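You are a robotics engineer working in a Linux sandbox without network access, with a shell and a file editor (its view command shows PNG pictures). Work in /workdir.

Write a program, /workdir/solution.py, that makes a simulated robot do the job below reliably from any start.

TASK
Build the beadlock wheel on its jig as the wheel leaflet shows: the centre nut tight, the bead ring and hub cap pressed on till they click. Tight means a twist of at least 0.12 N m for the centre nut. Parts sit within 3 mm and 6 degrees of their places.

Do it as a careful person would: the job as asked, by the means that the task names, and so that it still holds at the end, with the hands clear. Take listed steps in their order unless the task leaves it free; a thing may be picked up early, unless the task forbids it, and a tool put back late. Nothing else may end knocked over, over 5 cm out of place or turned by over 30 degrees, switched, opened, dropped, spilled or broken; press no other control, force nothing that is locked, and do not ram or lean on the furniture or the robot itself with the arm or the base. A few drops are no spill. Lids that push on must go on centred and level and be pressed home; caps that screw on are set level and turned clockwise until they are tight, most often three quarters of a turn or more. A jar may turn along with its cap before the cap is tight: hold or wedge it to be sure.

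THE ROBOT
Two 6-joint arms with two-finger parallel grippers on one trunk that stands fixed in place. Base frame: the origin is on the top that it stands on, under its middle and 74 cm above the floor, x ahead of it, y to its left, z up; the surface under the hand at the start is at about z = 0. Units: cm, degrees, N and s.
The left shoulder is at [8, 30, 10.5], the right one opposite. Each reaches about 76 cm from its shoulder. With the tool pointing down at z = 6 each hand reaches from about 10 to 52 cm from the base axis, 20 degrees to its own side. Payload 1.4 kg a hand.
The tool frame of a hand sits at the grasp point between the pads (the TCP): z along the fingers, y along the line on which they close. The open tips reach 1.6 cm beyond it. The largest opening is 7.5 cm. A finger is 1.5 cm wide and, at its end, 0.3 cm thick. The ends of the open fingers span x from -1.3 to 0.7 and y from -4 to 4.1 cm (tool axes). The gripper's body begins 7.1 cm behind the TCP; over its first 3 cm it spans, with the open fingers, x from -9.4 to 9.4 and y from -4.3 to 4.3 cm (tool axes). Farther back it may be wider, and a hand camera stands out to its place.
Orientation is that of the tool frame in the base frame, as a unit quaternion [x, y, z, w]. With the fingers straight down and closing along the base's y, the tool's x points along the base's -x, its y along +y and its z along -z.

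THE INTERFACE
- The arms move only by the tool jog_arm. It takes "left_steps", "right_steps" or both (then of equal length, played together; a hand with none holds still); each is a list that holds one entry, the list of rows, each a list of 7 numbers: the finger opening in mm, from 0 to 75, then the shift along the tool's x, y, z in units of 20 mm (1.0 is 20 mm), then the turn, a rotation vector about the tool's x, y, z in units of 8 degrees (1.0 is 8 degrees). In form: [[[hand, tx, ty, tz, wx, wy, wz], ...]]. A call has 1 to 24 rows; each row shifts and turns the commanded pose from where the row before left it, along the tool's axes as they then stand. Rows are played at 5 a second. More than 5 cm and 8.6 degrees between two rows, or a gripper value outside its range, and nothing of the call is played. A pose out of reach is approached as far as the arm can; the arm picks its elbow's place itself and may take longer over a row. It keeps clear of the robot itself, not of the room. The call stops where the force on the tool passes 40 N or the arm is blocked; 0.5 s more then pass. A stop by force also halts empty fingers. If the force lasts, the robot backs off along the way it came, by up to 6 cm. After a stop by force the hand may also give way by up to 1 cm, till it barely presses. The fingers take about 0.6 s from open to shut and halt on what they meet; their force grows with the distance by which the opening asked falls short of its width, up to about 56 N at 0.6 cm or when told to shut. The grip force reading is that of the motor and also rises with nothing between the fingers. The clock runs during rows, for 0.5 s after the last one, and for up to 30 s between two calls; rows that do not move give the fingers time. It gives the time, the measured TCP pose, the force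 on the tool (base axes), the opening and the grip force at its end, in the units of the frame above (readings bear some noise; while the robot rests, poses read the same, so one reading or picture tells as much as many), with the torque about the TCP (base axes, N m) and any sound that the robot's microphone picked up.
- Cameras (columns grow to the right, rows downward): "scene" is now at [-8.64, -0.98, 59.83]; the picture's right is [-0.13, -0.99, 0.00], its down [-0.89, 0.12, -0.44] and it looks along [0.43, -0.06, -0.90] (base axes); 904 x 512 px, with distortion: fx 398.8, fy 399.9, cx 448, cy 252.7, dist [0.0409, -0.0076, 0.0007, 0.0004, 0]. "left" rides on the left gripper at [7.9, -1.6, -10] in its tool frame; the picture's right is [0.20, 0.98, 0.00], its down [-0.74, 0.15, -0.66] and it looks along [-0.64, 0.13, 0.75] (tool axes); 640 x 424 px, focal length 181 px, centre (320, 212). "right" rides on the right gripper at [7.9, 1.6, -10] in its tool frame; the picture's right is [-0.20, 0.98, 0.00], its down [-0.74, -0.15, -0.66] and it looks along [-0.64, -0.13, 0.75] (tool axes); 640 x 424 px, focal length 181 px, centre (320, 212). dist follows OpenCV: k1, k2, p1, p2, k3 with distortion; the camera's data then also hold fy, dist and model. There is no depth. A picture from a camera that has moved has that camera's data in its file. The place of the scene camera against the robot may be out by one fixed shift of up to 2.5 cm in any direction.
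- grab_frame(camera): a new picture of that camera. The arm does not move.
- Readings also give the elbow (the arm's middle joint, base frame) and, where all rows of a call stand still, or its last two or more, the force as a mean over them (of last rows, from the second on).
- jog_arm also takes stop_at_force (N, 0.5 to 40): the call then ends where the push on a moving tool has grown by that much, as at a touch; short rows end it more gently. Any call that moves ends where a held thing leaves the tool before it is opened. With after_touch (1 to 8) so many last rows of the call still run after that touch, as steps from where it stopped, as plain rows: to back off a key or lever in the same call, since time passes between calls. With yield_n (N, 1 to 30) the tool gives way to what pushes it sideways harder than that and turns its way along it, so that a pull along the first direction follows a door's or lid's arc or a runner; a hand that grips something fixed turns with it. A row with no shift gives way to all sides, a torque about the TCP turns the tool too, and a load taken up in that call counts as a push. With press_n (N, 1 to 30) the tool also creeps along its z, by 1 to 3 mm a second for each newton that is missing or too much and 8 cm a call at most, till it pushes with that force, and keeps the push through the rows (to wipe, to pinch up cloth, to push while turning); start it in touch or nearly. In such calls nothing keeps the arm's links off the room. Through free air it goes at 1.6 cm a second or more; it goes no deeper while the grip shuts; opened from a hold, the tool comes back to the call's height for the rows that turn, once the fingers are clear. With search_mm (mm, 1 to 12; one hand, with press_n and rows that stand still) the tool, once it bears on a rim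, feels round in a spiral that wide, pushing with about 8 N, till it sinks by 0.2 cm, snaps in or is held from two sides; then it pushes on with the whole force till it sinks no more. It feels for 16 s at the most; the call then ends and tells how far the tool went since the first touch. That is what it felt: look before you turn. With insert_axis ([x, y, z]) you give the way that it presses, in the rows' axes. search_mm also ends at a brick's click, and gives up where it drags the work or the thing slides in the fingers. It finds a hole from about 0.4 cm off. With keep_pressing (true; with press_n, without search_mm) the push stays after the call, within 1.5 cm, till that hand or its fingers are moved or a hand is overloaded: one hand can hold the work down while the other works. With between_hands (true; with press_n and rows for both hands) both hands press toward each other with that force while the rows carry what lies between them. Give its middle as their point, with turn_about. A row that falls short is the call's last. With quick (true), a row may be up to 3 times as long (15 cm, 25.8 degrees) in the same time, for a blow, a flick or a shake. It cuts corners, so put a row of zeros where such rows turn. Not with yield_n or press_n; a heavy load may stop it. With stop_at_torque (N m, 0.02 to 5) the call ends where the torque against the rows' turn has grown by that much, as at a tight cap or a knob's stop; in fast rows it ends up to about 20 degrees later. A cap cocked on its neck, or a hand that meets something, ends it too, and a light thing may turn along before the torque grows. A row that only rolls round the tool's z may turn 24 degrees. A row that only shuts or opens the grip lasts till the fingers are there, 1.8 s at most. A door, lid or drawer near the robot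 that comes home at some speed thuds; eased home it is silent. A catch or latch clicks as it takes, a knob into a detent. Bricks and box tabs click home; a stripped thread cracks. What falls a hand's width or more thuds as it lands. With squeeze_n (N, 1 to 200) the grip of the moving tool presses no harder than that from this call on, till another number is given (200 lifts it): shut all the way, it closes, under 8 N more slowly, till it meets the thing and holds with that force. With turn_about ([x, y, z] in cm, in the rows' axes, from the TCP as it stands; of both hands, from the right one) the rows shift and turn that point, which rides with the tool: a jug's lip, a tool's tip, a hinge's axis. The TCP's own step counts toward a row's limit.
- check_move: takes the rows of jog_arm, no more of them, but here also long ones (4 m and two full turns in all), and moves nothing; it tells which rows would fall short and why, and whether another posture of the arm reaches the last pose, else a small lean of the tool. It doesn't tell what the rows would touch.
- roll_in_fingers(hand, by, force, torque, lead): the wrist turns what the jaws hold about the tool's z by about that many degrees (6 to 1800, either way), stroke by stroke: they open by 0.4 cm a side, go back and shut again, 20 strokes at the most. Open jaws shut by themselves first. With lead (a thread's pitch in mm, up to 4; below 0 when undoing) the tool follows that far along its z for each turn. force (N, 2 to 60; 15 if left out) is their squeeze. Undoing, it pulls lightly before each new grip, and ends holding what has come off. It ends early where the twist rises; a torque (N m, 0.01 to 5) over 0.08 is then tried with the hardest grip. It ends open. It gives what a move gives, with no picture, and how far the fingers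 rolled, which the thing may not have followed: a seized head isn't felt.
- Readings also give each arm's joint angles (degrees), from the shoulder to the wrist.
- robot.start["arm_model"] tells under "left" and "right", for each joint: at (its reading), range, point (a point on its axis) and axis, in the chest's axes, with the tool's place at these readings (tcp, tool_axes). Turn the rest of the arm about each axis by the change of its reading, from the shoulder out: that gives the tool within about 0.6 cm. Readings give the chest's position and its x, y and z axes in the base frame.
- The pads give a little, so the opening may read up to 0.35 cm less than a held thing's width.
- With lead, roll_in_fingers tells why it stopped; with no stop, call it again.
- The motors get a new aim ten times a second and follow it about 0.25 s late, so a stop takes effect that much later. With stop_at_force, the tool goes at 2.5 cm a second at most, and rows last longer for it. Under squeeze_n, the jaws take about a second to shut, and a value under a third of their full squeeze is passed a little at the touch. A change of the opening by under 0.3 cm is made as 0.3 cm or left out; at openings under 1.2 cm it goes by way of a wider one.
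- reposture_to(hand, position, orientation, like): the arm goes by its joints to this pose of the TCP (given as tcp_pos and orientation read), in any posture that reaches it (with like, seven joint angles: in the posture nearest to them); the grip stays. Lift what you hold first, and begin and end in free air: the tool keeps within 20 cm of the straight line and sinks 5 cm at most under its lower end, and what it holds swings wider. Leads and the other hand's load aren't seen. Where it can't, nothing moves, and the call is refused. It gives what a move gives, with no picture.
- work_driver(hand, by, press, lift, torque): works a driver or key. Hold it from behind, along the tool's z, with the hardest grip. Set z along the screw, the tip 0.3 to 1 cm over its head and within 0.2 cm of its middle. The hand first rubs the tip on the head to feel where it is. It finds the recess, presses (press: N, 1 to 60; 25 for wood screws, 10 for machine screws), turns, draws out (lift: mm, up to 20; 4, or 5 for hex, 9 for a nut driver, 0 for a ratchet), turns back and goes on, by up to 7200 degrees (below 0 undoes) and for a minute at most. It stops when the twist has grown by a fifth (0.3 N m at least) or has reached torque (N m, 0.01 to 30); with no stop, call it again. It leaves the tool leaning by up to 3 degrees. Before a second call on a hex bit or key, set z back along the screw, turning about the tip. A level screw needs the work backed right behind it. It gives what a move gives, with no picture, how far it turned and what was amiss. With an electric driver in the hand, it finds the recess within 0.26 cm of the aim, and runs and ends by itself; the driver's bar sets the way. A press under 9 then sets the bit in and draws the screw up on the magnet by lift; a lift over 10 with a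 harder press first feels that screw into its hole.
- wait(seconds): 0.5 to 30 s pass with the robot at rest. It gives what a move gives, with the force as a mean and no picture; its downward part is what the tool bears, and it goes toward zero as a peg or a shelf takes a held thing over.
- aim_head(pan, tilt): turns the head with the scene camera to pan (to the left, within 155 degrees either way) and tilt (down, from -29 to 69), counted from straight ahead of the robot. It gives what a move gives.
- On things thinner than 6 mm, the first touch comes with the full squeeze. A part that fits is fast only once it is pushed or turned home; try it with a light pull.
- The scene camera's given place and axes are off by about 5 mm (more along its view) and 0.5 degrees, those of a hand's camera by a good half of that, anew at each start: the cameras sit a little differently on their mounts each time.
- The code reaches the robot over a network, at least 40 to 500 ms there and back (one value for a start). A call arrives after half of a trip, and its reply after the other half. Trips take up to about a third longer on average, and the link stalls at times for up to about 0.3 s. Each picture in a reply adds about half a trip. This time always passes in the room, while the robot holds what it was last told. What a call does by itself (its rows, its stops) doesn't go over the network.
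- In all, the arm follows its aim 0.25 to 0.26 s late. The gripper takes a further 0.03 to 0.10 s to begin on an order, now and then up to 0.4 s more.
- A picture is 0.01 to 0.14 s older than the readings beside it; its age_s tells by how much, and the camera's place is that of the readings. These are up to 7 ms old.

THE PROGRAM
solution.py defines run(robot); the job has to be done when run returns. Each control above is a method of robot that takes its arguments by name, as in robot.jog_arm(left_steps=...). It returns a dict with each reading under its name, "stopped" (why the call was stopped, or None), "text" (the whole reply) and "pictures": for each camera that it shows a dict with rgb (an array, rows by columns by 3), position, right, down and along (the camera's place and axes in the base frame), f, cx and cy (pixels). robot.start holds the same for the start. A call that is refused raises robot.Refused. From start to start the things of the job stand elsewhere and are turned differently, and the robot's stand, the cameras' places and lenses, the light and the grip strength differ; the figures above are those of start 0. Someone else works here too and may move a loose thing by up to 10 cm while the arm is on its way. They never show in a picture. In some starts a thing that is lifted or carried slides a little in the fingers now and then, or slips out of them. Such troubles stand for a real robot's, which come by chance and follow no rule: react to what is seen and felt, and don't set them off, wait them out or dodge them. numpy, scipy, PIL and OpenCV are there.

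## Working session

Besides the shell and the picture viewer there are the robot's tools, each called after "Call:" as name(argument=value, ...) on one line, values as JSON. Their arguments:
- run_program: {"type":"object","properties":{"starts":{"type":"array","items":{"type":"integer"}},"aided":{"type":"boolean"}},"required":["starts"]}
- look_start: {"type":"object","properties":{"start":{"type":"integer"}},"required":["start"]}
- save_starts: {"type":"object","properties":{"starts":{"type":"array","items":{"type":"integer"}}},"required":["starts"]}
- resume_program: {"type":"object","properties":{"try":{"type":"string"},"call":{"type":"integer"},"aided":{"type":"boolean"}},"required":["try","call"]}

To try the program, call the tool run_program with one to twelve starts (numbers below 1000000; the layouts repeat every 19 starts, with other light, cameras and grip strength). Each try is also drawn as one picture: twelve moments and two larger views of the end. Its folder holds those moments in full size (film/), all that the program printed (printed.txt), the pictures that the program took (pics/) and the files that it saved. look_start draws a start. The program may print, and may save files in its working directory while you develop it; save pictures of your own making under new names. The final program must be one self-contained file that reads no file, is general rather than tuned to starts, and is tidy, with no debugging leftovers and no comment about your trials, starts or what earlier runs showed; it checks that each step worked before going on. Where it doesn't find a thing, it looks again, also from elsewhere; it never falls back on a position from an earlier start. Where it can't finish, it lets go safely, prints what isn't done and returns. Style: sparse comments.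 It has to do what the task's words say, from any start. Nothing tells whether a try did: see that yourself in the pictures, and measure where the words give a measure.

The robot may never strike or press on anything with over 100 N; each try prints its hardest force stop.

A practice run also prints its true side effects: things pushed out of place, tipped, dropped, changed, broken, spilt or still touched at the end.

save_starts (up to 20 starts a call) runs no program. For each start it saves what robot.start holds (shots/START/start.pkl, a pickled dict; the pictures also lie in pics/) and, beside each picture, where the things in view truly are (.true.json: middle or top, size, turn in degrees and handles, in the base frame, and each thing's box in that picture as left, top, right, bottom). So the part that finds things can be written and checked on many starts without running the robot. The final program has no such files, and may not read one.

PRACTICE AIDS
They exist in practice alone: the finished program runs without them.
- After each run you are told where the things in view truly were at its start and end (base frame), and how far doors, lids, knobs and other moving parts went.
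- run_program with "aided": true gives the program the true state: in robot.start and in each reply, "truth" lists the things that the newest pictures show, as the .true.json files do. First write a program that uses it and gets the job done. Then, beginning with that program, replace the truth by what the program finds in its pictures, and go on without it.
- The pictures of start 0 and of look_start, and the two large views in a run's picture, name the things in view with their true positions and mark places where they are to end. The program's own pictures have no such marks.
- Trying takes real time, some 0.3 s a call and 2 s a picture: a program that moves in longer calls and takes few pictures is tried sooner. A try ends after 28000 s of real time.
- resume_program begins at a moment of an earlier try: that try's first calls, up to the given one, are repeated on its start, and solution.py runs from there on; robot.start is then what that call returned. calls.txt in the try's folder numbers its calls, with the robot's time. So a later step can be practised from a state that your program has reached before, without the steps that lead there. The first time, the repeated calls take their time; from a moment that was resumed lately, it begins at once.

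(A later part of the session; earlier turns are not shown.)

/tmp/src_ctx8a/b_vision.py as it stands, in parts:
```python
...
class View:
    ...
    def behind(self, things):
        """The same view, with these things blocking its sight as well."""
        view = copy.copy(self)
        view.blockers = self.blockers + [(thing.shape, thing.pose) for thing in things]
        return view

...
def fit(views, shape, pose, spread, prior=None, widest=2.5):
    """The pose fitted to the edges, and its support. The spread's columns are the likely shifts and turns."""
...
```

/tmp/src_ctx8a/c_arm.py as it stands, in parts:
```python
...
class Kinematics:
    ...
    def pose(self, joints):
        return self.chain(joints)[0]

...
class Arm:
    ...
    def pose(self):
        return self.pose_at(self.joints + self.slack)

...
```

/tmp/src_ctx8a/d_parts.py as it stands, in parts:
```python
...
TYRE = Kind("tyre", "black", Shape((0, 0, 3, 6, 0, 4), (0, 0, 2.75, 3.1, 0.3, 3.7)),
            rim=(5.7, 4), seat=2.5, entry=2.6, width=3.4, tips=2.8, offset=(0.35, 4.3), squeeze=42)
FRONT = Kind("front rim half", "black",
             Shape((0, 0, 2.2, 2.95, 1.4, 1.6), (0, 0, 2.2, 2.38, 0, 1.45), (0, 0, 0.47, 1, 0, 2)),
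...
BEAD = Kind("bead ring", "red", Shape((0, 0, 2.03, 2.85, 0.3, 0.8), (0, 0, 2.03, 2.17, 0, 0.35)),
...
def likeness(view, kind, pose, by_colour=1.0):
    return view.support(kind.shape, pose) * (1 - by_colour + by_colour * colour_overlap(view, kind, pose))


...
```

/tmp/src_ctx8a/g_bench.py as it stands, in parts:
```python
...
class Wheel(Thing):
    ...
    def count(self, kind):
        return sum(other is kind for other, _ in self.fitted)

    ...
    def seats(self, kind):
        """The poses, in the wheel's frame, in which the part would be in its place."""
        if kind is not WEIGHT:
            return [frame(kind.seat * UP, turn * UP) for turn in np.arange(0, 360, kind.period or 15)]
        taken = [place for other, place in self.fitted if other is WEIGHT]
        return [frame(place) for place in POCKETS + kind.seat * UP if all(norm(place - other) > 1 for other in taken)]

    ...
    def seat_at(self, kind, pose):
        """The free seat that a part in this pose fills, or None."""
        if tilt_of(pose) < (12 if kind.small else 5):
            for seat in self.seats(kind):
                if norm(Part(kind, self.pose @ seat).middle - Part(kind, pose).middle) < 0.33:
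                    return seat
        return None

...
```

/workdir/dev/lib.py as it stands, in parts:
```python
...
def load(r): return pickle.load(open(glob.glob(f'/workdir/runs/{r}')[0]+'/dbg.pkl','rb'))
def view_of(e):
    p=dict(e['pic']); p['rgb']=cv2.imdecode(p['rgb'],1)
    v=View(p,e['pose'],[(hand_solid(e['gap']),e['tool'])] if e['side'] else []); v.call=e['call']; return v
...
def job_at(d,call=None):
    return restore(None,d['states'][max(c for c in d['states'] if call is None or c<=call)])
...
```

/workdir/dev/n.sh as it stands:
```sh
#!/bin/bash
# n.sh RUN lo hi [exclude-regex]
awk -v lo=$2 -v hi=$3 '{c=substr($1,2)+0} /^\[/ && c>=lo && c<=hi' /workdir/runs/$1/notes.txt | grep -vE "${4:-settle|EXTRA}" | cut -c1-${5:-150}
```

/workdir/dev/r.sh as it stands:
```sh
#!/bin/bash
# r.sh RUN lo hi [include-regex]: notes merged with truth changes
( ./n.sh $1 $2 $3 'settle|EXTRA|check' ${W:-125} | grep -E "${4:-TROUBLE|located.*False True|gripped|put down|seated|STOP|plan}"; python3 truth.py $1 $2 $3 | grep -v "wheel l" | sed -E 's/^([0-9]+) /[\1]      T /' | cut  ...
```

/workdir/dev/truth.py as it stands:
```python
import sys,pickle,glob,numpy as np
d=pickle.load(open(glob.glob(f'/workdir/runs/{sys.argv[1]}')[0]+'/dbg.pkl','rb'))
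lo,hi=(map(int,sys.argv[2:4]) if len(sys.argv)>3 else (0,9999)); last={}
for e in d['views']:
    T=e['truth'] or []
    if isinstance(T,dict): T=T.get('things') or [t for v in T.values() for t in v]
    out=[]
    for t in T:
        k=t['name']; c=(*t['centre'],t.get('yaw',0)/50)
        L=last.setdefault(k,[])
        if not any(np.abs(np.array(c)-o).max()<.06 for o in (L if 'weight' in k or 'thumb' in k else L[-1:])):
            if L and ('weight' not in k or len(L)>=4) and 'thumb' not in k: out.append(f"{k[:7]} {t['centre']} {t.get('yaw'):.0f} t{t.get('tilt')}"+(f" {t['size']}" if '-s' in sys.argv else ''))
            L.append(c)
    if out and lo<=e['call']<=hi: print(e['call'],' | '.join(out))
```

```bash
cd /workdir; cat src/d_parts.py src/i_fastening.py
```

```text
# ---------------------------------------------------------------- the wheel's parts

SCREWS = lattice((-3.4, 3.4), (-4.4, 4.4), [0.88])
POCKETS = compass(4, 45) * 1.49
JIG = Shape((0, 0, 0, 2.5, 0.8, 2.2), *[(x, y, 0, 0.37, 0.8, z) for x, y, z in SCREWS])
JIG_PLATE = Shape((0, 0, 0, 5.2, 0, 0.8), *[(x, y, 0, 0.9, 0, z) for x, y, z in SCREWS])


@dataclass(eq=False)
class Kind:
    name: str
    colour: str
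    shape: Shape
    rim: tuple = ()         # radius and height of its clearest circle
    seat: float = 0         # height of its foot on the jig
    sink: float = 0         # how much lower it goes when it is fastened
    entry: float = 0        # how far above its seat it meets the first close fit
    width: float = 0        # as the fingers read it
    tips: float = 0         # height of the fingertips over its foot
    offset: tuple = (0, 0)  # of the fingers from its axis, along the tool's x and y
    period: float = 0       # the turn after which it looks the same, unless it is round
    recline: float = 90     # its tilt when it is set down on its side
    squeeze: float = 25
    count: int = 1

    @property
    def small(self):
        return self.shape.radius < 1.5

    def reversed(self, pose):
        return pose @ frame(self.shape.height * UP, 180 * AHEAD)

    def righted(self, pose):
        """The same pose, counted right way up if both ends of the part are alike."""
        return self.reversed(pose) if pose[2, 2] < 0 and self in (WEIGHT, INNER, TYRE) else pose


REAR = Kind("rear rim half", "grey",
            Shape((0, 0, 0, 3, 0, 0.25), (0, 0, 2.23, 2.37, 0.25, 1.7), (0, 0, 0, 0.38, 1.7, 6.6),
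                  (0, 0, 0, 2.3, 0.2, 0.7), *[(x, y, 0.65, 0.8, 0.7, 1.7) for x, y, _ in POCKETS]),
            rim=(2.3, 1.7), seat=2.2, entry=0.45, width=4.74, tips=0.62, period=90)
WEIGHT = Kind("brass weight", "brass", Shape((0, 0, 0, 0.6, 0.05, 2.15)),
              rim=(0.58, 2.2), seat=2.9, entry=1.0, width=1.1, tips=1.2, count=4)
INNER = Kind("inner ring", "blue", Shape((0, 0, 2.45, 2.65, 0, 2.6)),
             rim=(2.55, 2.6), seat=2.5, entry=1.45, width=5.3, tips=1.0)
TYRE = Kind("tyre", "black", Shape((0, 0, 3, 6, 0, 4), (0, 0, 2.75, 3.1, 0.3, 3.7)),
            rim=(5.7, 4), seat=2.5, entry=2.6, width=3.4, tips=2.8, offset=(0.35, 4.3), squeeze=42)
FRONT = Kind("front rim half", "black",
             Shape((0, 0, 2.2, 2.95, 1.4, 1.6), (0, 0, 2.2, 2.38, 0, 1.45), (0, 0, 0.47, 1, 0, 2)),
             rim=(2.95, 1.5), seat=5.1, entry=3.7, width=1.9, tips=1.1, period=60, recline=76)
BEAD = Kind("bead ring", "red", Shape((0, 0, 2.03, 2.85, 0.3, 0.8), (0, 0, 2.03, 2.17, 0, 0.35)),
            rim=(2.8, 0.85), seat=6.74, sink=0.12, entry=0.3, width=5.7, tips=0.3, recline=64)
NUT = Kind("centre nut", "brass", Shape((0, 0, 0.43, 1, 0.3, 1), (0, 0, 0.4, 0.58, 0, 0.97)),
           rim=(0.98, 1), seat=7.8, sink=0.7, entry=1.0, width=2.0, tips=0.25)
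CAP = Kind("hub cap", "red", Shape((0, 0, 0, 0.75, 0, 1.1)),
           rim=(0.73, 1.1), seat=8.25, entry=0.55, width=1.4, tips=0.25)
KINDS = REAR, WEIGHT, INNER, TYRE, FRONT, BEAD, NUT, CAP
THUMB_NUT = Kind("gearbox's thumb nut", "red", Shape((0, 0, 0.25, 0.9, 0, 1.2)))


@dataclass(eq=False)
class Thing:
    shape: Shape
    pose: np.ndarray

    @property
    def place(self):
        return self.pose[:3, 3]

    @property
    def middle(self):
        return apply(self.pose, self.shape.height / 2 * UP)

    @property
    def skin(self):
        return apply(self.pose, self.shape.skin)

    def distance(self, points):
        return self.shape.distance(apply(inverse(self.pose), points))

    def hides(self, eye, points, shrink=0.02):
        back = inverse(self.pose)
        return self.shape.hides(apply(back, eye), apply(back, points), shrink)


class Part(Thing):
    def __init__(self, kind, pose):
        super().__init__(kind.shape, pose)
        self.kind, self.tried = kind, []
        self.lost = self.tumbled = False

    @property
    def toppled(self):
        return tilt_of(self.pose) > 55 and self.kind is not TYRE

    @property
    def perched(self):
        """A small part on top of the wheel hardly stands out."""
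        return self.kind.small and self.middle[2] > 7.2

    @property
    def waist(self):
        """The centre of its widest circle, across which it is taken when it has toppled."""
        return apply(self.pose, self.shape.tubes[0, 4:].mean() * UP)

    @property
    def width(self):
        return 2 * self.shape.radius if self.toppled and not self.kind.small else self.kind.width

    def lose(self, why):
        self.lost = True
        return Failure(f"the {self.kind.name} {why}")


def turned_about_middle(kind, pose, turn):
    middle = frame(kind.shape.height / 2 * UP)
    return nudged(pose @ middle, turn=turn) @ inverse(middle)


def laid_flat(kind, pose):
    """The nearest pose in which the part rests on the table."""
    lean = min(tilt_of(pose) - (0, kind.recline, 180), key=abs)
    pose = turned_about_middle(kind, pose, lean * unit(np.cross(pose[:3, 2], UP)))
    return kind.righted(nudged(pose, -min(Part(kind, pose).skin[:, 2].min(), pose[2, 3]) * UP))


# ---------------------------------------------------------------- finding the parts

def colour_overlap(view, kind, pose):
    """From 0 to 1: how well the patch of the part's colour matches its silhouette."""
    middle = apply(pose, kind.shape.height / 2 * UP)
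    reach = 1.2 * np.hypot(kind.shape.radius, kind.shape.height / 2)
    across = np.linalg.svd([middle - view.eye])[2][::-1]
    points = middle + grid(reach, reach / 12) @ across
    mask = view.sample(view.project(points), view.colours[kind.colour])
    telling = view.shows(points) & (mask >= 0)
    inside, coloured = Part(kind, pose).hides(view.eye, 2 * points[telling] - view.eye), mask[telling] > 0.5
    either = inside if kind.colour in ("grey", "black") else inside | coloured
    return (inside & coloured).sum() / max(either.sum(), 60)


def likeness(view, kind, pose, by_colour=1.0):
    return view.support(kind.shape, pose) * (1 - by_colour + by_colour * colour_overlap(view, kind, pose))


def match(view, kind, pose, reach, turns=(0,)):
    """The pose near the given one, at its level, where the part best fits the picture."""
    step = max(view.pixel_size(pose[:3, 3]), reach / 14)
    found = [view.search(kind.shape, pose @ frame(turn=turn * UP), grid(reach, step), 0.03) for turn in turns]
    pose = max(found, key=lambda pair: pair[1])[0]
    return view.search(kind.shape, pose, grid(step, step / 3))[0]


def refit(view, kind, expected, offsets, spread):
    """The part's pose and its likeness, if it is as expected or has moved by one of the offsets."""
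    moved, _ = view.search(kind.shape, expected, offsets, 0.06)
    poses = [fit([view], kind.shape, start, spread)[0] for start in (expected, moved)]
    if not kind.small:
        poses.append(fit([view], kind.shape, moved, [0.3, 0.3, 0.3, 5, 5, 5], widest=9)[0])
    scores = [likeness(view, kind, pose, 1 if rank else 0.65) - 0.025 * rank for rank, pose in enumerate(poses)]
    best = np.argmax(scores) if max(scores) > 1.35 * scores[0] else 0
    return poses[best], scores[best]


def any_turn(kind):
    return np.arange(0, 90, 10) if kind is REAR else (0,)


def circle_places(view, kind, middle, level):
    """Places where the picture has a circle of the part's size and colour."""
    step = 0.16
    radius, z = kind.rim
    xs, ys = np.arange(-4, middle[0] + 28, step), middle[1] + np.arange(-46, 40, step)
    points = np.stack(np.meshgrid(xs, ys, level + z, indexing="ij"), axis=-1)[:, :, 0]
    pixels = view.project(points)
    inside = ((pixels > 2) & (pixels < view.size - 3)).all(-1)
    shade = view.sample(pixels, np.sqrt(view.image.min(2) + 10))
    slope = cv2.Sobel(shade, -1, 0, 1) + 1j * cv2.Sobel(shade, -1, 1, 0)
    edges = inside * slope ** 2 / (np.abs(slope) ** 2 + 4)
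    ticks = np.arange(-int(radius / step) - 2, int(radius / step) + 3) * step
    spokes = ticks[:, None] + 1j * ticks
    ring = np.exp(-((np.abs(spokes) - radius) / step) ** 2).astype(np.float32)
    kernel = ring * np.exp(2j * np.angle(spokes)) / ring.sum()
    response = cv2.filter2D(edges.real, -1, kernel.real) + cv2.filter2D(edges.imag, -1, kernel.imag)
    band = ((np.abs(spokes) < radius) & (np.abs(spokes) > radius - 0.5)).astype(np.float32)
    response = (response + 0.1) * cv2.filter2D(inside * view.sample(pixels, view.colours[kind.colour]), -1, band / band.sum())
    peaks = (response == cv2.dilate(response, np.ones((11, 11)))) & (response > 0.06)
    return points[peaks][np.argsort(-response[peaks])[:4]] - z * UP


def blob_places(view, kind, middle, level):
    """Places where the picture has a patch of about the part's size and colour."""
    _, _, stats, centres = cv2.connectedComponentsWithStats((view.colours[kind.colour] > 0).astype(np.uint8))
    places = view.on_level(centres[1:], level + kind.shape.height / 2) * (1, 1, 0) + level * UP
    least, most = (0.6, 9) if kind.small else (6, 32)
    return [place for place, area in zip(places, stats[1:, cv2.CC_STAT_AREA])
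            if area > 12 and least < area * view.pixel_size(place) ** 2 < most and norm(place - middle) < 60]


def likely_places(view, kind, middle, level=0):
    finders = [blob_places] if kind.small else [circle_places] + [blob_places] * (kind in (INNER, FRONT))
    return [place for find in finders for place in find(view, kind, middle, level)]


def is_thumb_nut(view, pose):
    """The gearbox's thumb nuts look much like the hub cap."""
    nut = match(view, THUMB_NUT, frame(Part(CAP, pose).middle * (1, 1, 0)), 0.8)
    return likeness(view, THUMB_NUT, nut) > likeness(view, CAP, pose)


def sightings(view, kind, middle):
    """Upright poses in which the picture may show the part, each with its likeness."""
    found = []
    for place in likely_places(view, kind, middle):
        pose = match(view, kind, frame(place), 0.5, any_turn(kind))
        score = likeness(view, kind, pose)
        if score > 0.12 and not (kind is CAP and is_thumb_nut(view, pose)):
            found.append((pose, score))
    return found


def tally(views, kind, middle):
    """The poses on which several pictures agree, each with its support."""
    groups = []
    for view in views:
        for pose, score in sightings(view, kind, middle):
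            weight = score ** 2 / view.pixel_size(pose[:3, 3])
            group = next((group for group in groups if norm(group[0][0][:3, 3] - pose[:3, 3]) < 1), None)
            if group is None:
                groups.append([(pose, score, weight, view)])
            elif group[-1][3] is not view:
                group.append((pose, score, weight, view))
    agreed = []
    for group in groups:
        poses, scores, weights, _ = zip(*group)
        if len(group) > 1:
            place = np.average([pose[:3, 3] for pose in poses], axis=0, weights=weights)
            support = np.mean(sorted(scores)[-3:]) * len(group) / (len(group) + 1)
            agreed.append((frame(place, poses[np.argmax(weights)][:3, :3]), support))
    return agreed


def spaced(poses, gap):
    kept = []
    for pose in poses:
        if all(norm(pose[:3, 3] - other[:3, 3]) > gap for other in kept):
            kept.append(pose)
    return kept


def locate(views, kind, guesses):
    """The poses near these guesses, at any tilt, in which the pictures show the part, each with its likeness."""
    def promise(pose):
        return sum(colour_overlap(view, kind, pose) * (0.1 + view.search(kind.shape, pose, grid(0.6, 0.12))[1])
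                   for view in views)

    def mean_likeness(pose):
        return np.mean(sorted(likeness(view, kind, pose) for view in views)[-3:])

    def tipped(start, turns):
        for tip in (0 * UP, *turns):
            pose = turned_about_middle(kind, start, tip)
            pose, _ = fit(views, kind.shape, pose, [0.6, 0.6, 0.6, 12, 12, 12], widest=5 if kind.small else 12)
            pose = max((pose @ frame(turn=turn * UP) for turn in any_turn(kind)), key=mean_likeness)
            flat, _ = fit(views, kind.shape, laid_flat(kind, pose), [0.2, 0.2, 0, 0, 0, 8], widest=2)
            yield kind.righted(pose), 0.85 * mean_likeness(pose)
            yield flat, mean_likeness(flat)

    tips = [*compass(6) * 25] + [*compass(12)[:6] * 90] * int(kind.small) + [180 * AHEAD] * (kind is FRONT)
    found = []
    for guess in spaced(sorted(spaced(guesses, 0.4), key=promise, reverse=True), 1.4)[:4]:
        found += tipped(guess, tips)
    for phase in (30, 0) if found and not kind.small else ():
        best, score = max(found, key=lambda entry: entry[1])
        if score < 0.25:
            found += tipped(best, compass(6, phase) * 20)
    return found


def spoke_turn(view, pose):
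    """The front half's pose, turned so that its x axis runs between two spokes."""
    spokes = compass(72)
    points = apply(pose, (spokes * np.linspace(1.2, 2.1, 7)[:, None, None] + 0.9 * UP).reshape(-1, 3))
    seen = view.behind([Thing(FRONT.shape, pose)]).shows(points)
    shade = np.log(view.sample(view.project(points)).mean(1) + 10)
    wave = np.tile(np.exp(6j * np.radians(heading(spokes.T))), 7)
    phase = np.angle(((shade - np.average(shade, weights=seen + 1e-9)) * seen) @ wave, deg=True)
    return pose @ frame(turn=phase / 6 * UP)


def pinpoint(view, kind, pose, reach):
    """The part's exact pose on the table from a close picture, and its likeness."""
    pose = match(view, kind, pose, reach, any_turn(kind))
    pose, _ = fit([view], kind.shape, pose, [0.15, 0.15, 0, 0, 0, 5 * (kind is REAR)])
    return spoke_turn(view, pose) if kind is FRONT else pose, likeness(view, kind, pose, 0.65)


def shows_top(view, kind, pose):
    """Whether the end that faces the camera, the top in this pose, truly is the top."""
    def shades(radius):
        return np.log(view.sample(view.project(apply(pose, compass(96) * radius + kind.rim[1] * UP))) + 10)

    if kind is BEAD:
        twelve_bolts = abs(np.fft.fft(shades(2.45) @ (-1, 1, 0))[12]) / 48
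        return twelve_bolts > 0.07
    if kind is CAP:
        hole = (shades(0.58) - shades(0.28))[:, 0].mean()
        return hole < 0.3
    return pinpoint(view, kind, pose, 0.3)[1] > pinpoint(view, kind, kind.reversed(pose), 0.3)[1] + 0.035


def right_way_round(views, kind, pose):
    """The pose or its reverse, for the parts whose two ends have much the same outline."""
    votes = 0
    for view, (vote, end) in itertools.product(views, ((1, pose), (-1, kind.reversed(pose)))):
        in_sight = view.shows(apply(end, compass(24) * kind.rim[0] + kind.rim[1] * UP)).mean() > 0.7
        if kind in (BEAD, NUT, CAP) and in_sight and unit(view.eye - end[:3, 3]) @ end[:3, 2] > 0.5:
            votes += vote if shows_top(view, kind, end) else -vote
    return pose if votes >= 0 else kind.reversed(pose)


# ---------------------------------------------------------------- pressing and tightening

THREAD_PITCH = 0.125
NUT_TURN = 360 * NUT.sink / THREAD_PITCH
NUT_TORQUE = 0.23
PEG_PLAY = 8


class Fastening:
    def __init__(self, bench):
        self.bench, self.room, self.wheel = bench, bench.room, bench.wheel
        self.arm = self.centre = None
        self.turned, self.tight, self.idle_torques = 0.0, False, [0.0]

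    def over_stud(self, arm, height, turn=0):
        """The tool's pose with the fingertips at this height on the wheel's axis."""
        turned = tool_turn(heading(self.centre - arm.base) + turn)
        return frame(self.centre * (1, 1, 0) + height * UP, turned) @ frame((0.05, 0, -FINGERTIP))

    def reach_over(self, height, opening, turn=0):
        """Brings the handier arm over the stud, and finds the wheel's axis from there."""
        def handiness(arm):
            return min(arm.margin(self.over_stud(arm, height + 1)), 6) + (not self.room.parked(arm))

        self.centre = self.wheel.place
        arm = self.arm = max(self.bench.workers, key=handiness)
        self.room.make_way(arm)
        arm.opening = 7.5
        pose = self.over_stud(arm, height, turn)
        self.room.travel(arm, self.room.raised(arm, pose, pose[2, 3] + 1))
        self.centre = self.wheel.locate(arm.look())[:3, 3]
        arm.set_fingers(opening)
        return arm

    def press_home(self, kind):
        """Presses on the bead ring or the hub cap with growing force, and tells whether it clicked."""
        top, clicks = kind.seat + kind.shape.height, self.room.clicks
        opening, hardest = (4.6, 34) if kind is BEAD else (0, 26)
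        for turn in (0, 70, -70):
            arm = self.reach_over(top, opening, turn)
            pose = self.over_stud(arm, top, turn)
            arm.settle(nudged(pose, 0.4 * UP), 0.1, 0.2)
            arm.move(pose, 0.25, free=False)
            for force in range(6, hardest + 1, 4):
                arm.press(pose, force)
                note('  press', force, (difference(arm.pose, pose)[0] * 10).round(1), arm.force)  #dbg
                if self.room.clicks > clicks or norm(difference(arm.pose, pose)[0][:2]) > 0.35:
                    break
            arm.press(pose, 0)
            self.room.rise(arm)
            if self.room.clicks > clicks:
                self.wheel.fasten()
                return True
        return False

    def on_nut(self, turn):
        """The fingers follow the nut only part of its way down, to keep clear of the bead ring."""
        return self.over_stud(self.arm, NUT.seat + 0.3 - 0.5 * np.clip(self.turned / NUT_TURN, 0, 1), turn)

    @property
    def angle(self):
        return wrap(heading(self.arm.pose[:, 1]) - heading(self.on_nut(0)[:, 1]))

    def swing(self, to, **options):
        turns = np.linspace(self.angle, to, int(abs(to - self.angle) / 6.2) + 2)[1:]
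        self.arm.follow([self.on_nut(turn) for turn in turns], **options)

    def grip_nut(self, turn, squeeze, tolerance):
        self.swing(turn)
        self.arm.settle(self.on_nut(turn), tolerance, 0.15)
        self.arm.set_fingers(0, squeeze_n=squeeze)
        if abs(self.arm.gap - NUT.width) > 0.45:
            raise Failure("the centre nut is not between the fingers")

    def spin(self, start, end):
        """One light stroke on the nut. Tells whether it turned freely."""
        self.grip_nut(start, 28, 0.12)
        try:
            self.swing(end, free=False, stop_at_torque=0.12 if end < start else 0.5)
            self.idle_torques.append(self.arm.torque[2])
            free = True
        except Stopped as stop:
            if "torque" not in str(stop):
                raise
            free = False
        self.turned += start - self.angle
        note('  stroke', self.turned, (difference(self.arm.pose, self.on_nut(self.angle))[0] * 10).round(1), self.arm.torque[2], self.arm.gap)  #dbg
        self.arm.set_fingers(NUT.width + 1)
        return free

    def twist(self, start):
        """One firm stroke in small steps. Tells whether the nut came tight."""
        self.grip_nut(start, 48, 0.08)
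        torques = [0.0, 0.0]
        for turn in range(start - 3, -start, -3):
            self.arm.follow([self.on_nut(turn)], free=False)
            torques.append(self.arm.torque[2] - max(np.mean(self.idle_torques), 0))
            if np.mean(torques[-3:]) > NUT_TORQUE:
                break
        note('  twist', np.array(torques), np.mean(self.idle_torques), self.arm.gap, self.arm.reply[self.arm.side + '_grip_force'])  #dbg
        self.turned += start - self.angle
        # The wheel has turned along on the jig's peg, so it is turned back to the middle of its play.
        self.swing(self.angle + PEG_PLAY, free=False)
        self.arm.set_fingers(NUT.width + 1)
        return max(np.mean(torques[-3:]), np.mean(torques[-10:]) / 0.8) > NUT_TORQUE

    def tighten(self):
        arm = self.reach_over(NUT.seat + 0.3, NUT.width + 1)
        span = [turn for turn in range(-115, 116, 5) if arm.margin(nudged(self.on_nut(turn), 0.8 * UP)) > 4]
        if len(span) < 10:
            raise Failure("no hand can turn the centre nut")
        for _ in range(18):
            free = self.turned < 1.2 * NUT_TURN and self.spin(span[-1], span[0])
            if not free and self.twist(min(span[-1], -span[0], 50)):
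                break
        else:
            raise Failure("the centre nut would not come tight")
        if self.turned < 0.6 * NUT_TURN:
            for _ in range(int(self.turned / (span[-1] - span[0])) + 1):
                self.spin(span[0], span[-1])
            raise Failure("the centre nut jammed on its way down")
        self.tight = True
        self.wheel.fasten()
        self.room.rise(arm)
```

```bash
cd /workdir/dev; W=150 ./r.sh 044_start51 100 180 'TROUBLE|gripped|put down|located [^n]|plan|track front' | head -40; echo; W=150 ./r.sh 044_start50 128 176 'TROUBLE|gripped|put down|located|plan|track front' | head -30; echo;  W=150 ./r.sh 044_start52 47 112 'TROUBLE|gripped|put down|located|plan|track (front|bead)' | head -40; cat ../exp/flip.py
```

```text
[100] located bead ring [ 29.51 -15.45 0.62] 0.86 0.47 False True
[100] plan bead ring right True 0.93 pitch 0.86 [ 31. 14. 112. 50. 89. 2.]
[102] plan bead ring right True 0.43 pitch 0.86 [ 31. 14. 112. 50. 89. 2.]
[109] plan front rim half right False 44.25 pitch 39.00 [ 60. -13. 144. 24. 54. -52.]
[112] track front rim half [-5.9 -7.06 -2. ] [-157.8 -86.59 0. ] 0.04 0.31 14
[112] T front r [8.3, -12.0, 1.0] -148 t0
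[120] plan front rim half right True 4.57 pitch 16.00 [ 85. -23. 143. 45. 75. -45.]
[123] track front rim half [ 0.51 -0.2 0. ] [ 0. 0. -0.15] 0.25 0.25 16
[127] plan front rim half right True 3.99 pitch 16.00 [ 84. -23. 143. 45. 75. -45.]
[132] gripped 5.91 22.00 [ 0.02 -0.11 -0.84]
[132] TROUBLE the front rim half is not between the fingers
[139] T front r [8.3, -11.9, 1.0] -149 t0
[146] located front rim half [33.96 14.38 3.72] 5.53 0.28 False True
[146] plan front rim half left False 18.47 pitch 5.53 [30. 18. 99. 58. 92. 3.]
[149] track front rim half [0.57 0.02 0. ] [ 0.84 0.17 -8.85] 0.11 0.11 17
[151] track front rim half [-0.45 0.17 0. ] [ 1.46 0.3 -15.42] 0.17 0.17 22
[151] plan front rim half left False 19.91 pitch 21.11 [ 30. 2. 118. 39. 97. 17.]
[155] gripped 0.00 31.30 [-0.76 -0.36 0.79]
[155] TROUBLE the front rim half is not between the fingers
[169] located front rim half [ 7.09 -12.15 1. ] 0.00 0.25 False True
[174] plan front rim half right True 2.35 pitch 0.00 [ 71. -17. 141. 53. 87. 77.]
[176] track front rim half [0.22 0.16 0. ] [0. 0. 3.04] 0.26 0.26 17
[180] plan front rim half right True 2.04 pitch 0.00 [ 70. -16. 141. 52. 87. 77.]

[129] put down [15.05 2.34 2.52] 88.53 52.00 [-0.33 1.38 4.13] [0.2 0.3 4.6]
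[139] T front r [9.7, 1.1, 1.0] -126 t0
[145] located front rim half [10.36 1.05 1. ] 0.00 0.45 False True
[155] plan front rim half right True 6.16 pitch 8.00 [78. 29. 93. 69. 86. 14.]
[158] track front rim half [ 0.62 -0.31 0. ] [ 0. -0. 29.02] 0.04 0.04 18
[158] T front r [8.8, -6.6, 1.0] -125 t0
[160] track front rim half [-0.96 -8. -0. ] [ -0. -0. -28.65] 0.01 0.33 24
[170] plan front rim half right True 4.17 pitch 16.00 [ 68. 16. 114. 66. 79. 34.]
[172] track front rim half [0.17 0.12 0. ] [ 0. 0. 11.22] 0.22 0.22 18
[176] plan front rim half right True 3.67 pitch 16.00 [ 68. 16. 114. 66. 79. 34.]

[47] plan bead ring right False 63.01 pitch 39.00 [14. 40. 91. 55. 49. 80.]
[50] track bead ring [0.12 0.01 0. ] [0. 0. 0.] 0.35 0.35 16
[50] plan bead ring right False 62.66 pitch 39.00 [14. 40. 91. 55. 48. 81.]
[56] TROUBLE the bead ring is in the fingers' way
[65] T brass w [38.8, -14.8, 1.1] -168 t0
[71] located bead ring [40.22 -5.75 0.4 ] 0.00 0.52 False True
[71] plan bead ring right True 1.15 pitch 8.00 [34. 38. 78. 59. 87. -3.]
[73] track bead ring [-0.04 0.09 0. ] [0. 0. 0.] 0.47 0.47 16
[73] plan bead ring right True 0.65 pitch 8.00 [34. 38. 77. 59. 87. -3.]
[75] plan front rim half left False 49.85 pitch 39.00 [ 43. 10. 124. 12. 112. 33.]
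[80] track front rim half [-0.44 -0.02 0. ] [ 0. -0. -29.95] 0.29 0.29 14
[80] plan front rim half left False 49.50 pitch 39.00 [ 43. 10. 125. 12. 112. 33.]
[84] gripped 5.92 25.10 [-0.25 -0.71 1.15]
[88] put down [24.89 21.47 2.52] 81.84 59.00 [-0.65 0.48 2.52] [-1.6 -0.8 3.8]
[96] T front r [27.6, 25.9, 1.0] -38 t0
[103] located front rim half [27.38 26.44 1. ] 0.00 0.35 False True
[105] plan front rim half left True 1.03 pitch 0.00 [ 10. 2. 125. 52. 90. 3.]
[107] track front rim half [-0.74 -0.25 0. ] [-0. -0. 3.58] -0.02 -0.02 17
[107] T front r [21.4, 27.8, 1.0] -38 t0
[109] track front rim half [-0.81 -0.22 0. ] [-0. -0. 5.88] -0.00 -0.00 22
[109] TROUBLE the front rim half is not where it was


_set_up = Bench.set_up
def _build(self):
    b = self.bench; checkpoint(self, 'find the jig'); b.set_up()
    def upright(kind):
        for _ in range(5):
            try:
                self.free_hands(); checkpoint(self, 'again')
                part = b.find(kind)
                if tilt_of(part.pose) < 5: return
                Handling(b, part).carry()
            except Missing as e: note('TROUBLE', e); raise
            except Failure as e: note('TROUBLE', e); print(e)
    for kind in globals().get('WHICH', (BEAD, FRONT, NUT, CAP)):
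        part = b.find(kind); part.pose = kind.reversed(part.pose); part.tried = [np.eye(4)] * 4
        checkpoint(self, 'flip ' + kind.name); upright(kind)
        part.lost = bool(kind.small); part.tried = []
        checkpoint(self, 'back ' + kind.name); upright(kind)
        if kind is not NUT: self.free_hands()
        try: Handling(b, part).approach()
        except Failure as e: note('TROUBLE', e); print(e)
Job.build = _build
```

```bash
cd /workdir; cat src/e_room.py; cat exp/drop2.py; cat build.sh
```

```text
# ---------------------------------------------------------------- moving about

HEAD_POST = Shape((0, 0, 0, 5, 0, 4.8), (0, 0, 0, 4.2, 0, 9), (-1, 0, 0, 3.5, 0, 60))
SHOULDER = Shape((0, 0, 0, 5.5, 0, 14))
CLUTTER = 8.0   # how high things may stand where nobody has looked
FLANK = 44.0    # how far beside the jig a hand may go to look; a wall may stand beyond
BERTH = 5.5     # a hand that comes closer to the robot itself may be held back


class Room:
    """Knows what stands where, and takes the arms round it. One arm works while the other rests."""

    def __init__(self, arms):
        self.arms, self.things, self.surveyed = arms, [], None
        trunk = np.vstack([HEAD_POST.tubes] + [SHOULDER.shifted(arm.base).tubes for arm in arms])
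        self.body = {arm: Shape(*trunk, *self.limbs(other, other.solve(self.rest(other)), 4.5).tubes)
                     for arm, other in zip(arms, arms[::-1])}

    @property
    def clicks(self):
        """How many parts have been heard to snap home, and not to pop off again."""
        return max(sum(arm.sounds.count("snap") - arm.sounds.count("pop") for arm in self.arms), 0)

    def ground(self, points):
        """How high unknown things may stand. Beyond the far end of the surveyed patch leans the leaflet."""
        if self.surveyed is None:
            return np.full(len(points), CLUTTER)
        low, high = self.surveyed
        aside = np.maximum(low[1] - points[:, 1], points[:, 1] - high[1])
        return np.maximum(np.clip(2 * aside, 0, CLUTTER), 1.4 * (points[:, 0] - high[0]))

    @staticmethod
    def rest(arm):
        return frame(arm.base + (18, 0, 20), tool_turn(0, 15))

    @staticmethod
    def limbs(arm, joints, radius):
        """The room that the arm takes up."""
        tool, points, _ = arm.kinematics.chain(joints)
        spine = [*points[1:4], *apply(tool, [(-4.4, 0, -12), (5, 0, -10), (0, 0, -4)])]
        beads = np.vstack([np.linspace(a, b, 5) for a, b in zip(spine, spine[1:])])
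        return Shape(*[(x, y, 0, radius, z - radius, z + radius) for x, y, z in beads])

    @staticmethod
    def skin(arm):
        """Points all over the hand and its load, in the tool's frame."""
        points = hand_skin(round(max(arm.gap, arm.opening), 1))
        return points if arm.load is None else np.vstack([points, apply(arm.grip, arm.load.shape.skin)])

    def elbow_room(self, points, skip):
        """How far the points keep from the things on the table."""
        ground = self.ground(points)
        gaps = [np.where(ground > 0, points[:, 2] - ground, np.inf).min()]
        for thing in self.things:
            if thing not in skip and norm(points - thing.place).min() < thing.shape.radius + thing.shape.height + 8:
                gaps.append(thing.distance(points))
        return min(gaps)

    def clearance(self, arm, pose):
        """How far the hand and its load would keep from the table and the things on it."""
        points = apply(pose, self.skin(arm))
        return min(points[:, 2].min(), self.elbow_room(points, [arm.load]))

    def leeway(self, arm, pose):
        """How far the hand, its load and the forearm would keep from the rest of the robot."""
        forearm = np.linspace(arm.base + 25 * UP, apply(pose, (-4.4, 0, -20)), 16)
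        return min(self.body[arm].distance(apply(pose, self.skin(arm))), HEAD_POST.distance(forearm) - 4)

    def sidestep(self, arm, pose):
        """The pose moved out to give the rest of the robot a wide berth."""
        for _ in range(3):
            if (lack := BERTH - self.leeway(arm, pose)) < 0.2:
                break
            pose = max((nudged(pose, lack * way) for way in compass(16)),
                       key=lambda moved: self.leeway(arm, moved) - max(3 - arm.margin(moved), 0))
        return pose

    def allows(self, arm, pose):
        if (aside := self.sidestep(arm, pose)) is pose:
            return True
        self.make_way(arm)
        return arm.may_go(aside, nudged(pose, 0.3 * unit(difference(pose, aside)[0])))

    @staticmethod
    def raised(arm, pose, z):
        """The pose at another height, tipped outward as far as the arm needs, with its load over the same spot."""
        across = unit(np.cross(pose[:3, 3] - arm.base, UP))
        needed = np.clip(arm.margin(pose) - 0.01, 1.2, 2.5)
        lever = pose[:3, :3] @ (FINGERTIP * UP if arm.load is None else arm.grip[:3, 3])
        for pitch in range(0, 70, 2):
            swing = (rotation(pitch * across) @ lever - lever) * (1, 1, 0)
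            tipped = nudged(pose, (z - pose[2, 3]) * UP - swing, pitch * across)
            if arm.margin(tipped) > needed:
                return tipped
        raise Failure(f"the {arm.side} arm has no way there")

    def clear_height(self, arm, pose, margin=1.5):
        z = pose[2, 3]
        while (lack := margin - self.clearance(arm, self.raised(arm, pose, z))) > 0:
            z += max(lack, 0.4)
            if z > 45:
                raise Failure(f"the {arm.side} arm's way is blocked")
        return z

    def column(self, arm, pose, top):
        """Poses straight above the given one, from the bottom up."""
        heights = [z for z in pose[2, 3] + np.cumsum(np.minimum(0.5 + 0.3 * np.arange(40), 2)) if z < top - 0.2]
        return [self.raised(arm, pose, z) for z in heights]

    def rise(self, arm):
        top = self.clear_height(arm, arm.pose)
        arm.follow(eased(arm.pose, self.column(arm, arm.pose, top) + [self.raised(arm, arm.pose, top)]))

    def slide(self, arm, goal):
        """Straight down to a pose under the tool."""
        arm.follow(eased(arm.pose, self.column(arm, goal, arm.pose[2, 3])[::-1] + [goal]))

    def travel(self, arm, goal):
        """Straight up, across just high enough to clear everything, and straight down."""
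        def sweep(a, b):
            ends = arm.solve(a), arm.solve(b)
            count = np.ceil(max(norm(difference(b, a)[0]) / 2, np.abs(ends[1] - ends[0]).max() / 6))
            return [arm.pose_at(joints) for joints in np.linspace(*ends, int(count) + 1)[1:]]

        start = arm.pose
        out, back = self.sidestep(arm, start), self.sidestep(arm, goal)
        poses = [start, *sweep(start, out), *(self.sidestep(arm, pose) for pose in sweep(out, back)), *sweep(back, goal)]
        heights = [self.clear_height(arm, pose) for pose in poses]
        heights = np.array([max(heights[max(k - 1, 0):k + 2]) for k in range(len(poses))])
        heights = np.minimum(np.maximum.accumulate(heights), np.maximum.accumulate(heights[::-1])[::-1])
        way = self.column(arm, start, heights[0]) + [self.raised(arm, pose, z) for pose, z in zip(poses, heights)]
        arm.follow(eased(start, eased(start, way) + self.column(arm, goal, heights[-1])[::-1] + [goal]))

    def parked(self, arm):
        return norm(difference(arm.pose, self.rest(arm))[0]) < 4

    def park(self, arm):
        if not self.parked(arm):
            self.travel(arm, self.rest(arm))

    def make_way(self, arm):
        for other in self.arms:
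            if other is not arm:
                self.park(other)
SEED=11; CHANCE=dict(re=.4,br=0,ty=0,fr=0,be=.8,ce=1,hu=1); CHANCE['in']=0

_play=Arm.play; DROPPED=set(); RNG=[]
def _drop(self, aims, **o):
    p=self.load
    if not RNG: RNG.append(np.random.default_rng(int(abs(sum(self.robot.start['left_tcp_pos']))*100)+globals().get('SEED',0)))
    if p is not None and len(aims)>9 and p.kind.name not in DROPPED and 'RESUME' not in globals():
        DROPPED.add(p.kind.name); k=RNG[0].integers(4,len(aims)-4)
        if RNG[0].random()<globals().get('CHANCE',{}).get(p.kind.name[:2],.6):
            _play(self,aims[:k]); self.opening=min(self.gap+.9,7.5)
            try: _play(self,aims[k:k+2])
            except Stopped: pass
            _play(self,[self.joints]*3); self.opening=0; _play(self,[self.joints]*5)
            raise Stopped(f'TESTDROP {p.kind.name} {self.pose[:3,3]}')
    return _play(self,aims,**o)
Arm.play=_drop
#!/bin/bash
# build.sh final | dev [experiment file]
cd /workdir
if [ "$1" = final ]; then cat src/*.py | grep -v '#dbg$' > solution.py
else cat src/*.py $2 dev/debug.py > solution.py; fi
python3 -c "import solution" && wc -l solution.py
```

```bash
cd /workdir/dev; cat ident.py; cat lib.py; cat debug.py; grep -l "front rim half slipped\|TESTDROP front\|left the tool" ../runs/*/printed.txt | head -40
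```

```text
"re-run identify offline: ident.py PATTERN [kind] [max sets]"
from lib import *
NM={'tyre':'crawler tyre'}; ims=[]
for r in sorted(glob.glob(f'/workdir/runs/{sys.argv[1]}/dbg.pkl')):
    r=r.split('/')[-2]; d=load(r); n=0
    calls=sorted({int(l[1:l.index(']')]) for l in d['notes'] if ' located ' in l or ' looked ' in l})
    for c in calls:
        b=job_at(d,c-1).bench; part=next((t for t in b.room.things if getattr(t,'lost',0)),None)
        if part is None or (len(sys.argv)>2 and not re.search(sys.argv[2],part.kind.name)): continue
        if len(sys.argv)>3 and (n:=n+1)>int(sys.argv[3]): break
        b.room.things.remove(part); E=[e for e in d['views'] if e['call']<=c][-4:]; V=[view_of(e) for e in E]; k=part.kind
        ts=[t for e in E for t in things(e) if t['name']==NM.get(k.name,k.name)]; off=offset(d)
        ts=[t for t in ts if all(norm(t['centre']+off-p.middle)>1 for p in b.loose+b.wheel.on_top if p.kind is k)]
        t0=time.time(); DBG.update(notes=[],perched=0,all='-a' in sys.argv); p=b.identify(V,part)
        print(r[-7:],c,'truth',*([(np.array(ts[-1]['centre'])+off).round(1),ts[-1]['tilt']] if ts else ['?']),'OK ' if p is not None else 'no ',[n for n in DBG['notes'] if 'located' in n][0][14:],'perched',round(DBG['perched'],2),round(time.time()-t0))
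        if p is not None: ims+=[label(overlay(v,[(k.shape,p)],250),f'{r} {c}') for v in V]
if ims: sheet(ims[:32],8,'/workdir/v/a.png')
import glob,pickle,sys
import numpy as np
def run(r): pass
for _f in sorted(glob.glob('/workdir/src/*.py'))+['/workdir/dev/debug.py']: exec(compile(open(_f).read(),_f,'exec'))
def load(r): return pickle.load(open(glob.glob(f'/workdir/runs/{r}')[0]+'/dbg.pkl','rb'))
def view_of(e):
    p=dict(e['pic']); p['rgb']=cv2.imdecode(p['rgb'],1)
    v=View(p,e['pose'],[(hand_solid(e['gap']),e['tool'])] if e['side'] else []); v.call=e['call']; return v
def things(e):
    T=e['truth'] or []
    return (T.get('things') or [t for v in T.values() for t in v]) if isinstance(T,dict) else T
def job_at(d,call=None):
    return restore(None,d['states'][max(c for c in d['states'] if call is None or c<=call)])
def offset(d):
    "vision frame minus truth"
    tr=next(t['centre'] for e in d['views'] for t in things(e) if t['name']=='scrap tray')
    return job_at(d).bench.jig.place-(tr[0]-.95,tr[1]-34,0)


import pickle, time, traceback
np.set_printoptions(precision=2, suppress=True, linewidth=200)
DBG = dict(notes=[], tiles=[], views=[], trace=[], calls=0, states={})
def note(*a):
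    DBG['notes'].append(f"[{DBG['calls']}] " + ' '.join(f'{x:.2f}' if isinstance(x, (float, np.floating)) else str(x) for x in a))
def overlay(view, items, size=500, box=None, pad=8, gamma=.6):
    pix = [view.edges(s, p, gap=2)[1] for s, p in items]
    if box is None:
        a = np.vstack(pix[:2] + [view.project(items[0][1][None, :3, 3])]); c = (a.min(0) + a.max(0)) / 2; h = max((a.max(0) - a.min(0)).max() / 2 + pad, 28)
    else: c, h = np.array(box[:2]), box[2]
    k = size / 2 / h; M = np.array([[k, 0, size / 2 - k * c[0]], [0, k, size / 2 - k * c[1]]])
    im = cv2.warpAffine(view.image, M, (size, size), flags=cv2.INTER_CUBIC); im = (255 * (np.clip(im, 0, 255) / 255) ** gamma).astype('u1')[..., ::-1].copy()
    for px, col in zip(pix, [(255, 255, 0), (255, 0, 255), (0, 255, 0), (0, 0, 255)] * 9):
        for u in px: cv2.circle(im, tuple(np.round((u - c) * k + size / 2).astype(int).tolist()), int(size > 330), col, -1)
    return im
def label(im, t):
    cv2.putText(im, t, (3, 14), 0, 0.45, (0, 0, 0), 3); cv2.putText(im, t, (3, 14), 0, 0.45, (0, 255, 255), 1); return im
def sheet(ims, cols, out):
    ims = list(ims)
    while len(ims) % cols: ims.append(ims[0] * 0)
    cv2.imwrite(out, np.vstack([np.hstack(ims[i:i + cols]) for i in range(0, len(ims), cols)]))
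def tile(view, items, text):
    DBG['tiles'].append((DBG['calls'], text, cv2.imencode('.png', label(overlay(view, items, 300), f"{DBG['calls']} {text}"))[1]))
def keep(arm, view):
    view.call = DBG['calls']
    DBG['views'].append(dict(call=DBG['calls'], pic=DBG['pic'], pose=view.pose, side=arm and arm.side, tool=arm and arm.pose, gap=arm and arm.gap, grip=arm and arm.grip, truth=DBG.get('truth')))
    return view
def trace(arm, rows, options):
    DBG['trace'].append((DBG['calls'], arm.side, rows, arm.aim, arm.joints, 0, arm.force, arm.torque, arm.pose, arm.gap))
def checkpoint(job, name):
    note('=====', name)
    import io
    class P(pickle.Pickler):
        def persistent_id(s, o):
            if isinstance(o, Spy): return 'robot'
            if isinstance(o, type) and o.__name__ in ('Job', 'Arm', 'Room', 'Thing', 'Shape', 'Kinematics', 'Bench', 'Handling', 'Fastening', 'Wheel', 'Part'): return o.__name__
            if isinstance(o, Kind): return 'K' + str(KINDS.index(o))
    f = io.BytesIO(); P(f).dump(job); DBG['states'][DBG['calls']] = f.getvalue()
def restore(robot, blob):
    import io
    class U(pickle.Unpickler):
        def persistent_load(s, i): return robot if i == 'robot' else globals()[i] if i in globals() else KINDS[int(i[1:])]
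    job = U(io.BytesIO(blob)).load()
    for t in job.room.things:
        if getattr(t, 'kind', None): t.shape = t.kind.shape; t.__dict__.setdefault('tumbled', False)
    job.bench.__dict__.setdefault('strangers', [job.bench.jig.place + (13, y, 0) for y in (33, 38)])
    return job
class Spy:
    def __init__(s, robot): s.robot, s.start, s.Refused = robot, robot.start, robot.Refused
    def __getattr__(s, name):
        def call(**k):
            DBG['calls'] += 1
            r = getattr(s.robot, name)(**k)
            if r.get('pictures'):
                p = dict(list(r['pictures'].values())[0]); p['rgb'] = cv2.imencode('.png', np.ascontiguousarray(p['rgb']))[1]; DBG['pic'] = p; DBG['truth'] = r.get('truth')
            extra = {a: b for a, b in r.items() if a not in s.start and a not in ('truth',) and 'mean' not in a and 'joints allow' not in a and a != 'taken'}
            if extra and name != 'check_move': note('EXTRA', name, extra)
            return r
        return call
_run = run
def run(robot):
    t = time.process_time()
    if 'RESUME' in globals():
        DBG['calls'] = RESUME_AT; Job.__init__ = lambda s, r: s.__dict__.update(restore(r, RESUME).__dict__)
    try: _run(Spy(robot))
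    except Exception: print(traceback.format_exc()[-900:]); note(traceback.format_exc())
    print('calls', DBG['calls'], 'pics', len(DBG['views']), 'cpu', round(time.process_time() - t))
    open('notes.txt', 'w').write('\n'.join(DBG['notes']) + '\n')
    pickle.dump(DBG, open('dbg.pkl', 'wb'))
../runs/015_start2/printed.txt
../runs/024_start2/printed.txt
../runs/025_start4/printed.txt
../runs/026_start8/printed.txt
../runs/034_start15/printed.txt
../runs/034_start16/printed.txt
../runs/034_start17/printed.txt
../runs/035_start29/printed.txt
../runs/036_start20/printed.txt
../runs/037_start26/printed.txt
../runs/037_start34/printed.txt
../runs/037_start36/printed.txt
../runs/039_start40/printed.txt
../runs/039_start47/printed.txt
../runs/039_start49/printed.txt
../runs/042_start44/printed.txt
../runs/042_start46/printed.txt
```

```bash
cd /workdir/dev; cat > t.py <<'E'
from lib import *
# how much does an empty seat look like a seated part?  (views just before the part is fitted)
for r in sorted(glob.glob('/workdir/runs/03[67]*/dbg.pkl'))[:8]:
    r=r.split('/')[-2]; d=load(r); out=[]
    for prev,k in (('inner ring',TYRE),('tyre',FRONT),('front rim half',BEAD)):
        cs=[int(l[1:l.index(']')]) for l in d['notes'] if f'seated {prev}' in l]
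        if not cs: continue
        c=cs[-1]; b=job_at(d,c).bench
        e=[e for e in d['views'] if e['call']==c][-1]; v=view_of(e)
        if b.wheel.count(k): continue
        v=v.behind([b.wheel]); p=b.wheel.pose@b.wheel.seats(k)[0]
        q,_=fit([v],k.shape,p,[0.6,0.6,0.6,12,12,12],widest=12)
        out.append(f"{k.name[:5]} {likeness(v,k,p):.2f} {likeness(v,k,q):.2f} seat={b.wheel.seat_at(k,q) is not None}")
    print(r,*out,sep=' | ')
E
python3 t.py
```

```text
036_start20 | tyre 0.02 0.03 seat=False | front 0.12 0.03 seat=False | bead  0.00 0.00 seat=False
036_start25 | tyre 0.03 0.04 seat=False | front 0.14 0.10 seat=False | bead  0.00 0.00 seat=False
036_start30 | tyre 0.03 0.05 seat=False | front 0.09 0.16 seat=False | bead  0.00 0.00 seat=False
036_start32 | tyre 0.03 0.03 seat=False | front 0.13 0.13 seat=False | bead  0.00 0.00 seat=False
036_start35 | tyre 0.02 0.03 seat=False | front 0.12 0.02 seat=False | bead  0.00 0.00 seat=False
036_start37 | tyre 0.03 0.04 seat=False | front 0.10 0.12 seat=False | bead  0.00 0.00 seat=False
037_start23 | tyre 0.03 0.04 seat=False | front 0.11 0.12 seat=False | bead  0.00 0.00 seat=False
037_start24 | tyre 0.03 0.07 seat=False | front 0.09 0.10 seat=False | bead  0.00 0.00 seat=False
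```

```bash
cd /workdir; grep -h "seated front" runs/03[5-9]*/notes.txt runs/04*/notes.txt | awk '{printf "%s ", $NF}'; echo; grep -H "located front.*False True" runs/03[4-9]*/notes.txt runs/04*/notes.txt | sed 's/runs.//; s/.notes.txt//' | cut -c1-110 | head -30
```

```text
0.17 0.21 0.13 0.07 0.23 0.11 0.34 0.22 0.23 0.08 0.18 0.14 0.17 0.20 0.20 0.19 0.14 0.21 0.27 0.23 0.22 0.10 0.32 0.18 0.25 0.20 0.21 0.18 0.15 
034_start14:[348]   located front rim half [37.82  7.35  1.  ] 0.00 0.36 False True
034_start14:[370]   located front rim half [37.83  7.2   1.  ] 0.00 0.28 False True
034_start15:[341]   located front rim half [39.63  7.69  1.  ] 0.00 0.42 False True
034_start16:[418]   located front rim half [ 7.5  26.77  1.  ] 0.00 0.17 False True
034_start16:[449]   located front rim half [25.75 -0.54  1.4 ] 20.93 0.19 False True
034_start16:[475]   located front rim half [23.56  8.57  7.36] 3.92 0.13 False True
034_start16:[496]   located front rim half [24.14  9.48  7.28] 31.36 0.18 False True
034_start17:[331]   located front rim half [28.    4.07  7.4 ] 7.00 0.20 False True
034_start6:[540]   located front rim half [24.52 -0.41  6.41] 2.56 0.29 False True
035_start29:[270]   located front rim half [16.79 13.67  1.  ] 0.00 0.26 False True
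039_start40:[374]   located front rim half [30.83  3.05  8.29] 23.55 0.26 False True
039_start47:[392]   located front rim half [ 43.31 -13.88   1.  ] 0.00 0.39 False True
039_start49:[266]   located front rim half [ 25.85 -10.77   8.82] 56.37 0.26 False True
042_start42:[237]   located front rim half [ 18.64 -40.47   1.  ] 0.00 0.37 False True
043_start50:[117]   located front rim half [  7.88 -22.59   1.  ] 0.00 0.17 False True
043_start51:[119]   located front rim half [10.46 -9.34  1.  ] 0.00 0.45 False True
043_start52:[108]   located front rim half [40.14 19.91  3.81] 3.24 0.24 False True
044_start50:[145]   located front rim half [10.36  1.05  1.  ] 0.00 0.45 False True
044_start51:[146]   located front rim half [33.96 14.38  3.72] 5.53 0.28 False True
044_start51:[169]   located front rim half [  7.09 -12.15   1.  ] 0.00 0.25 False True
044_start52:[103]   located front rim half [27.38 26.44  1.  ] 0.00 0.35 False True
```

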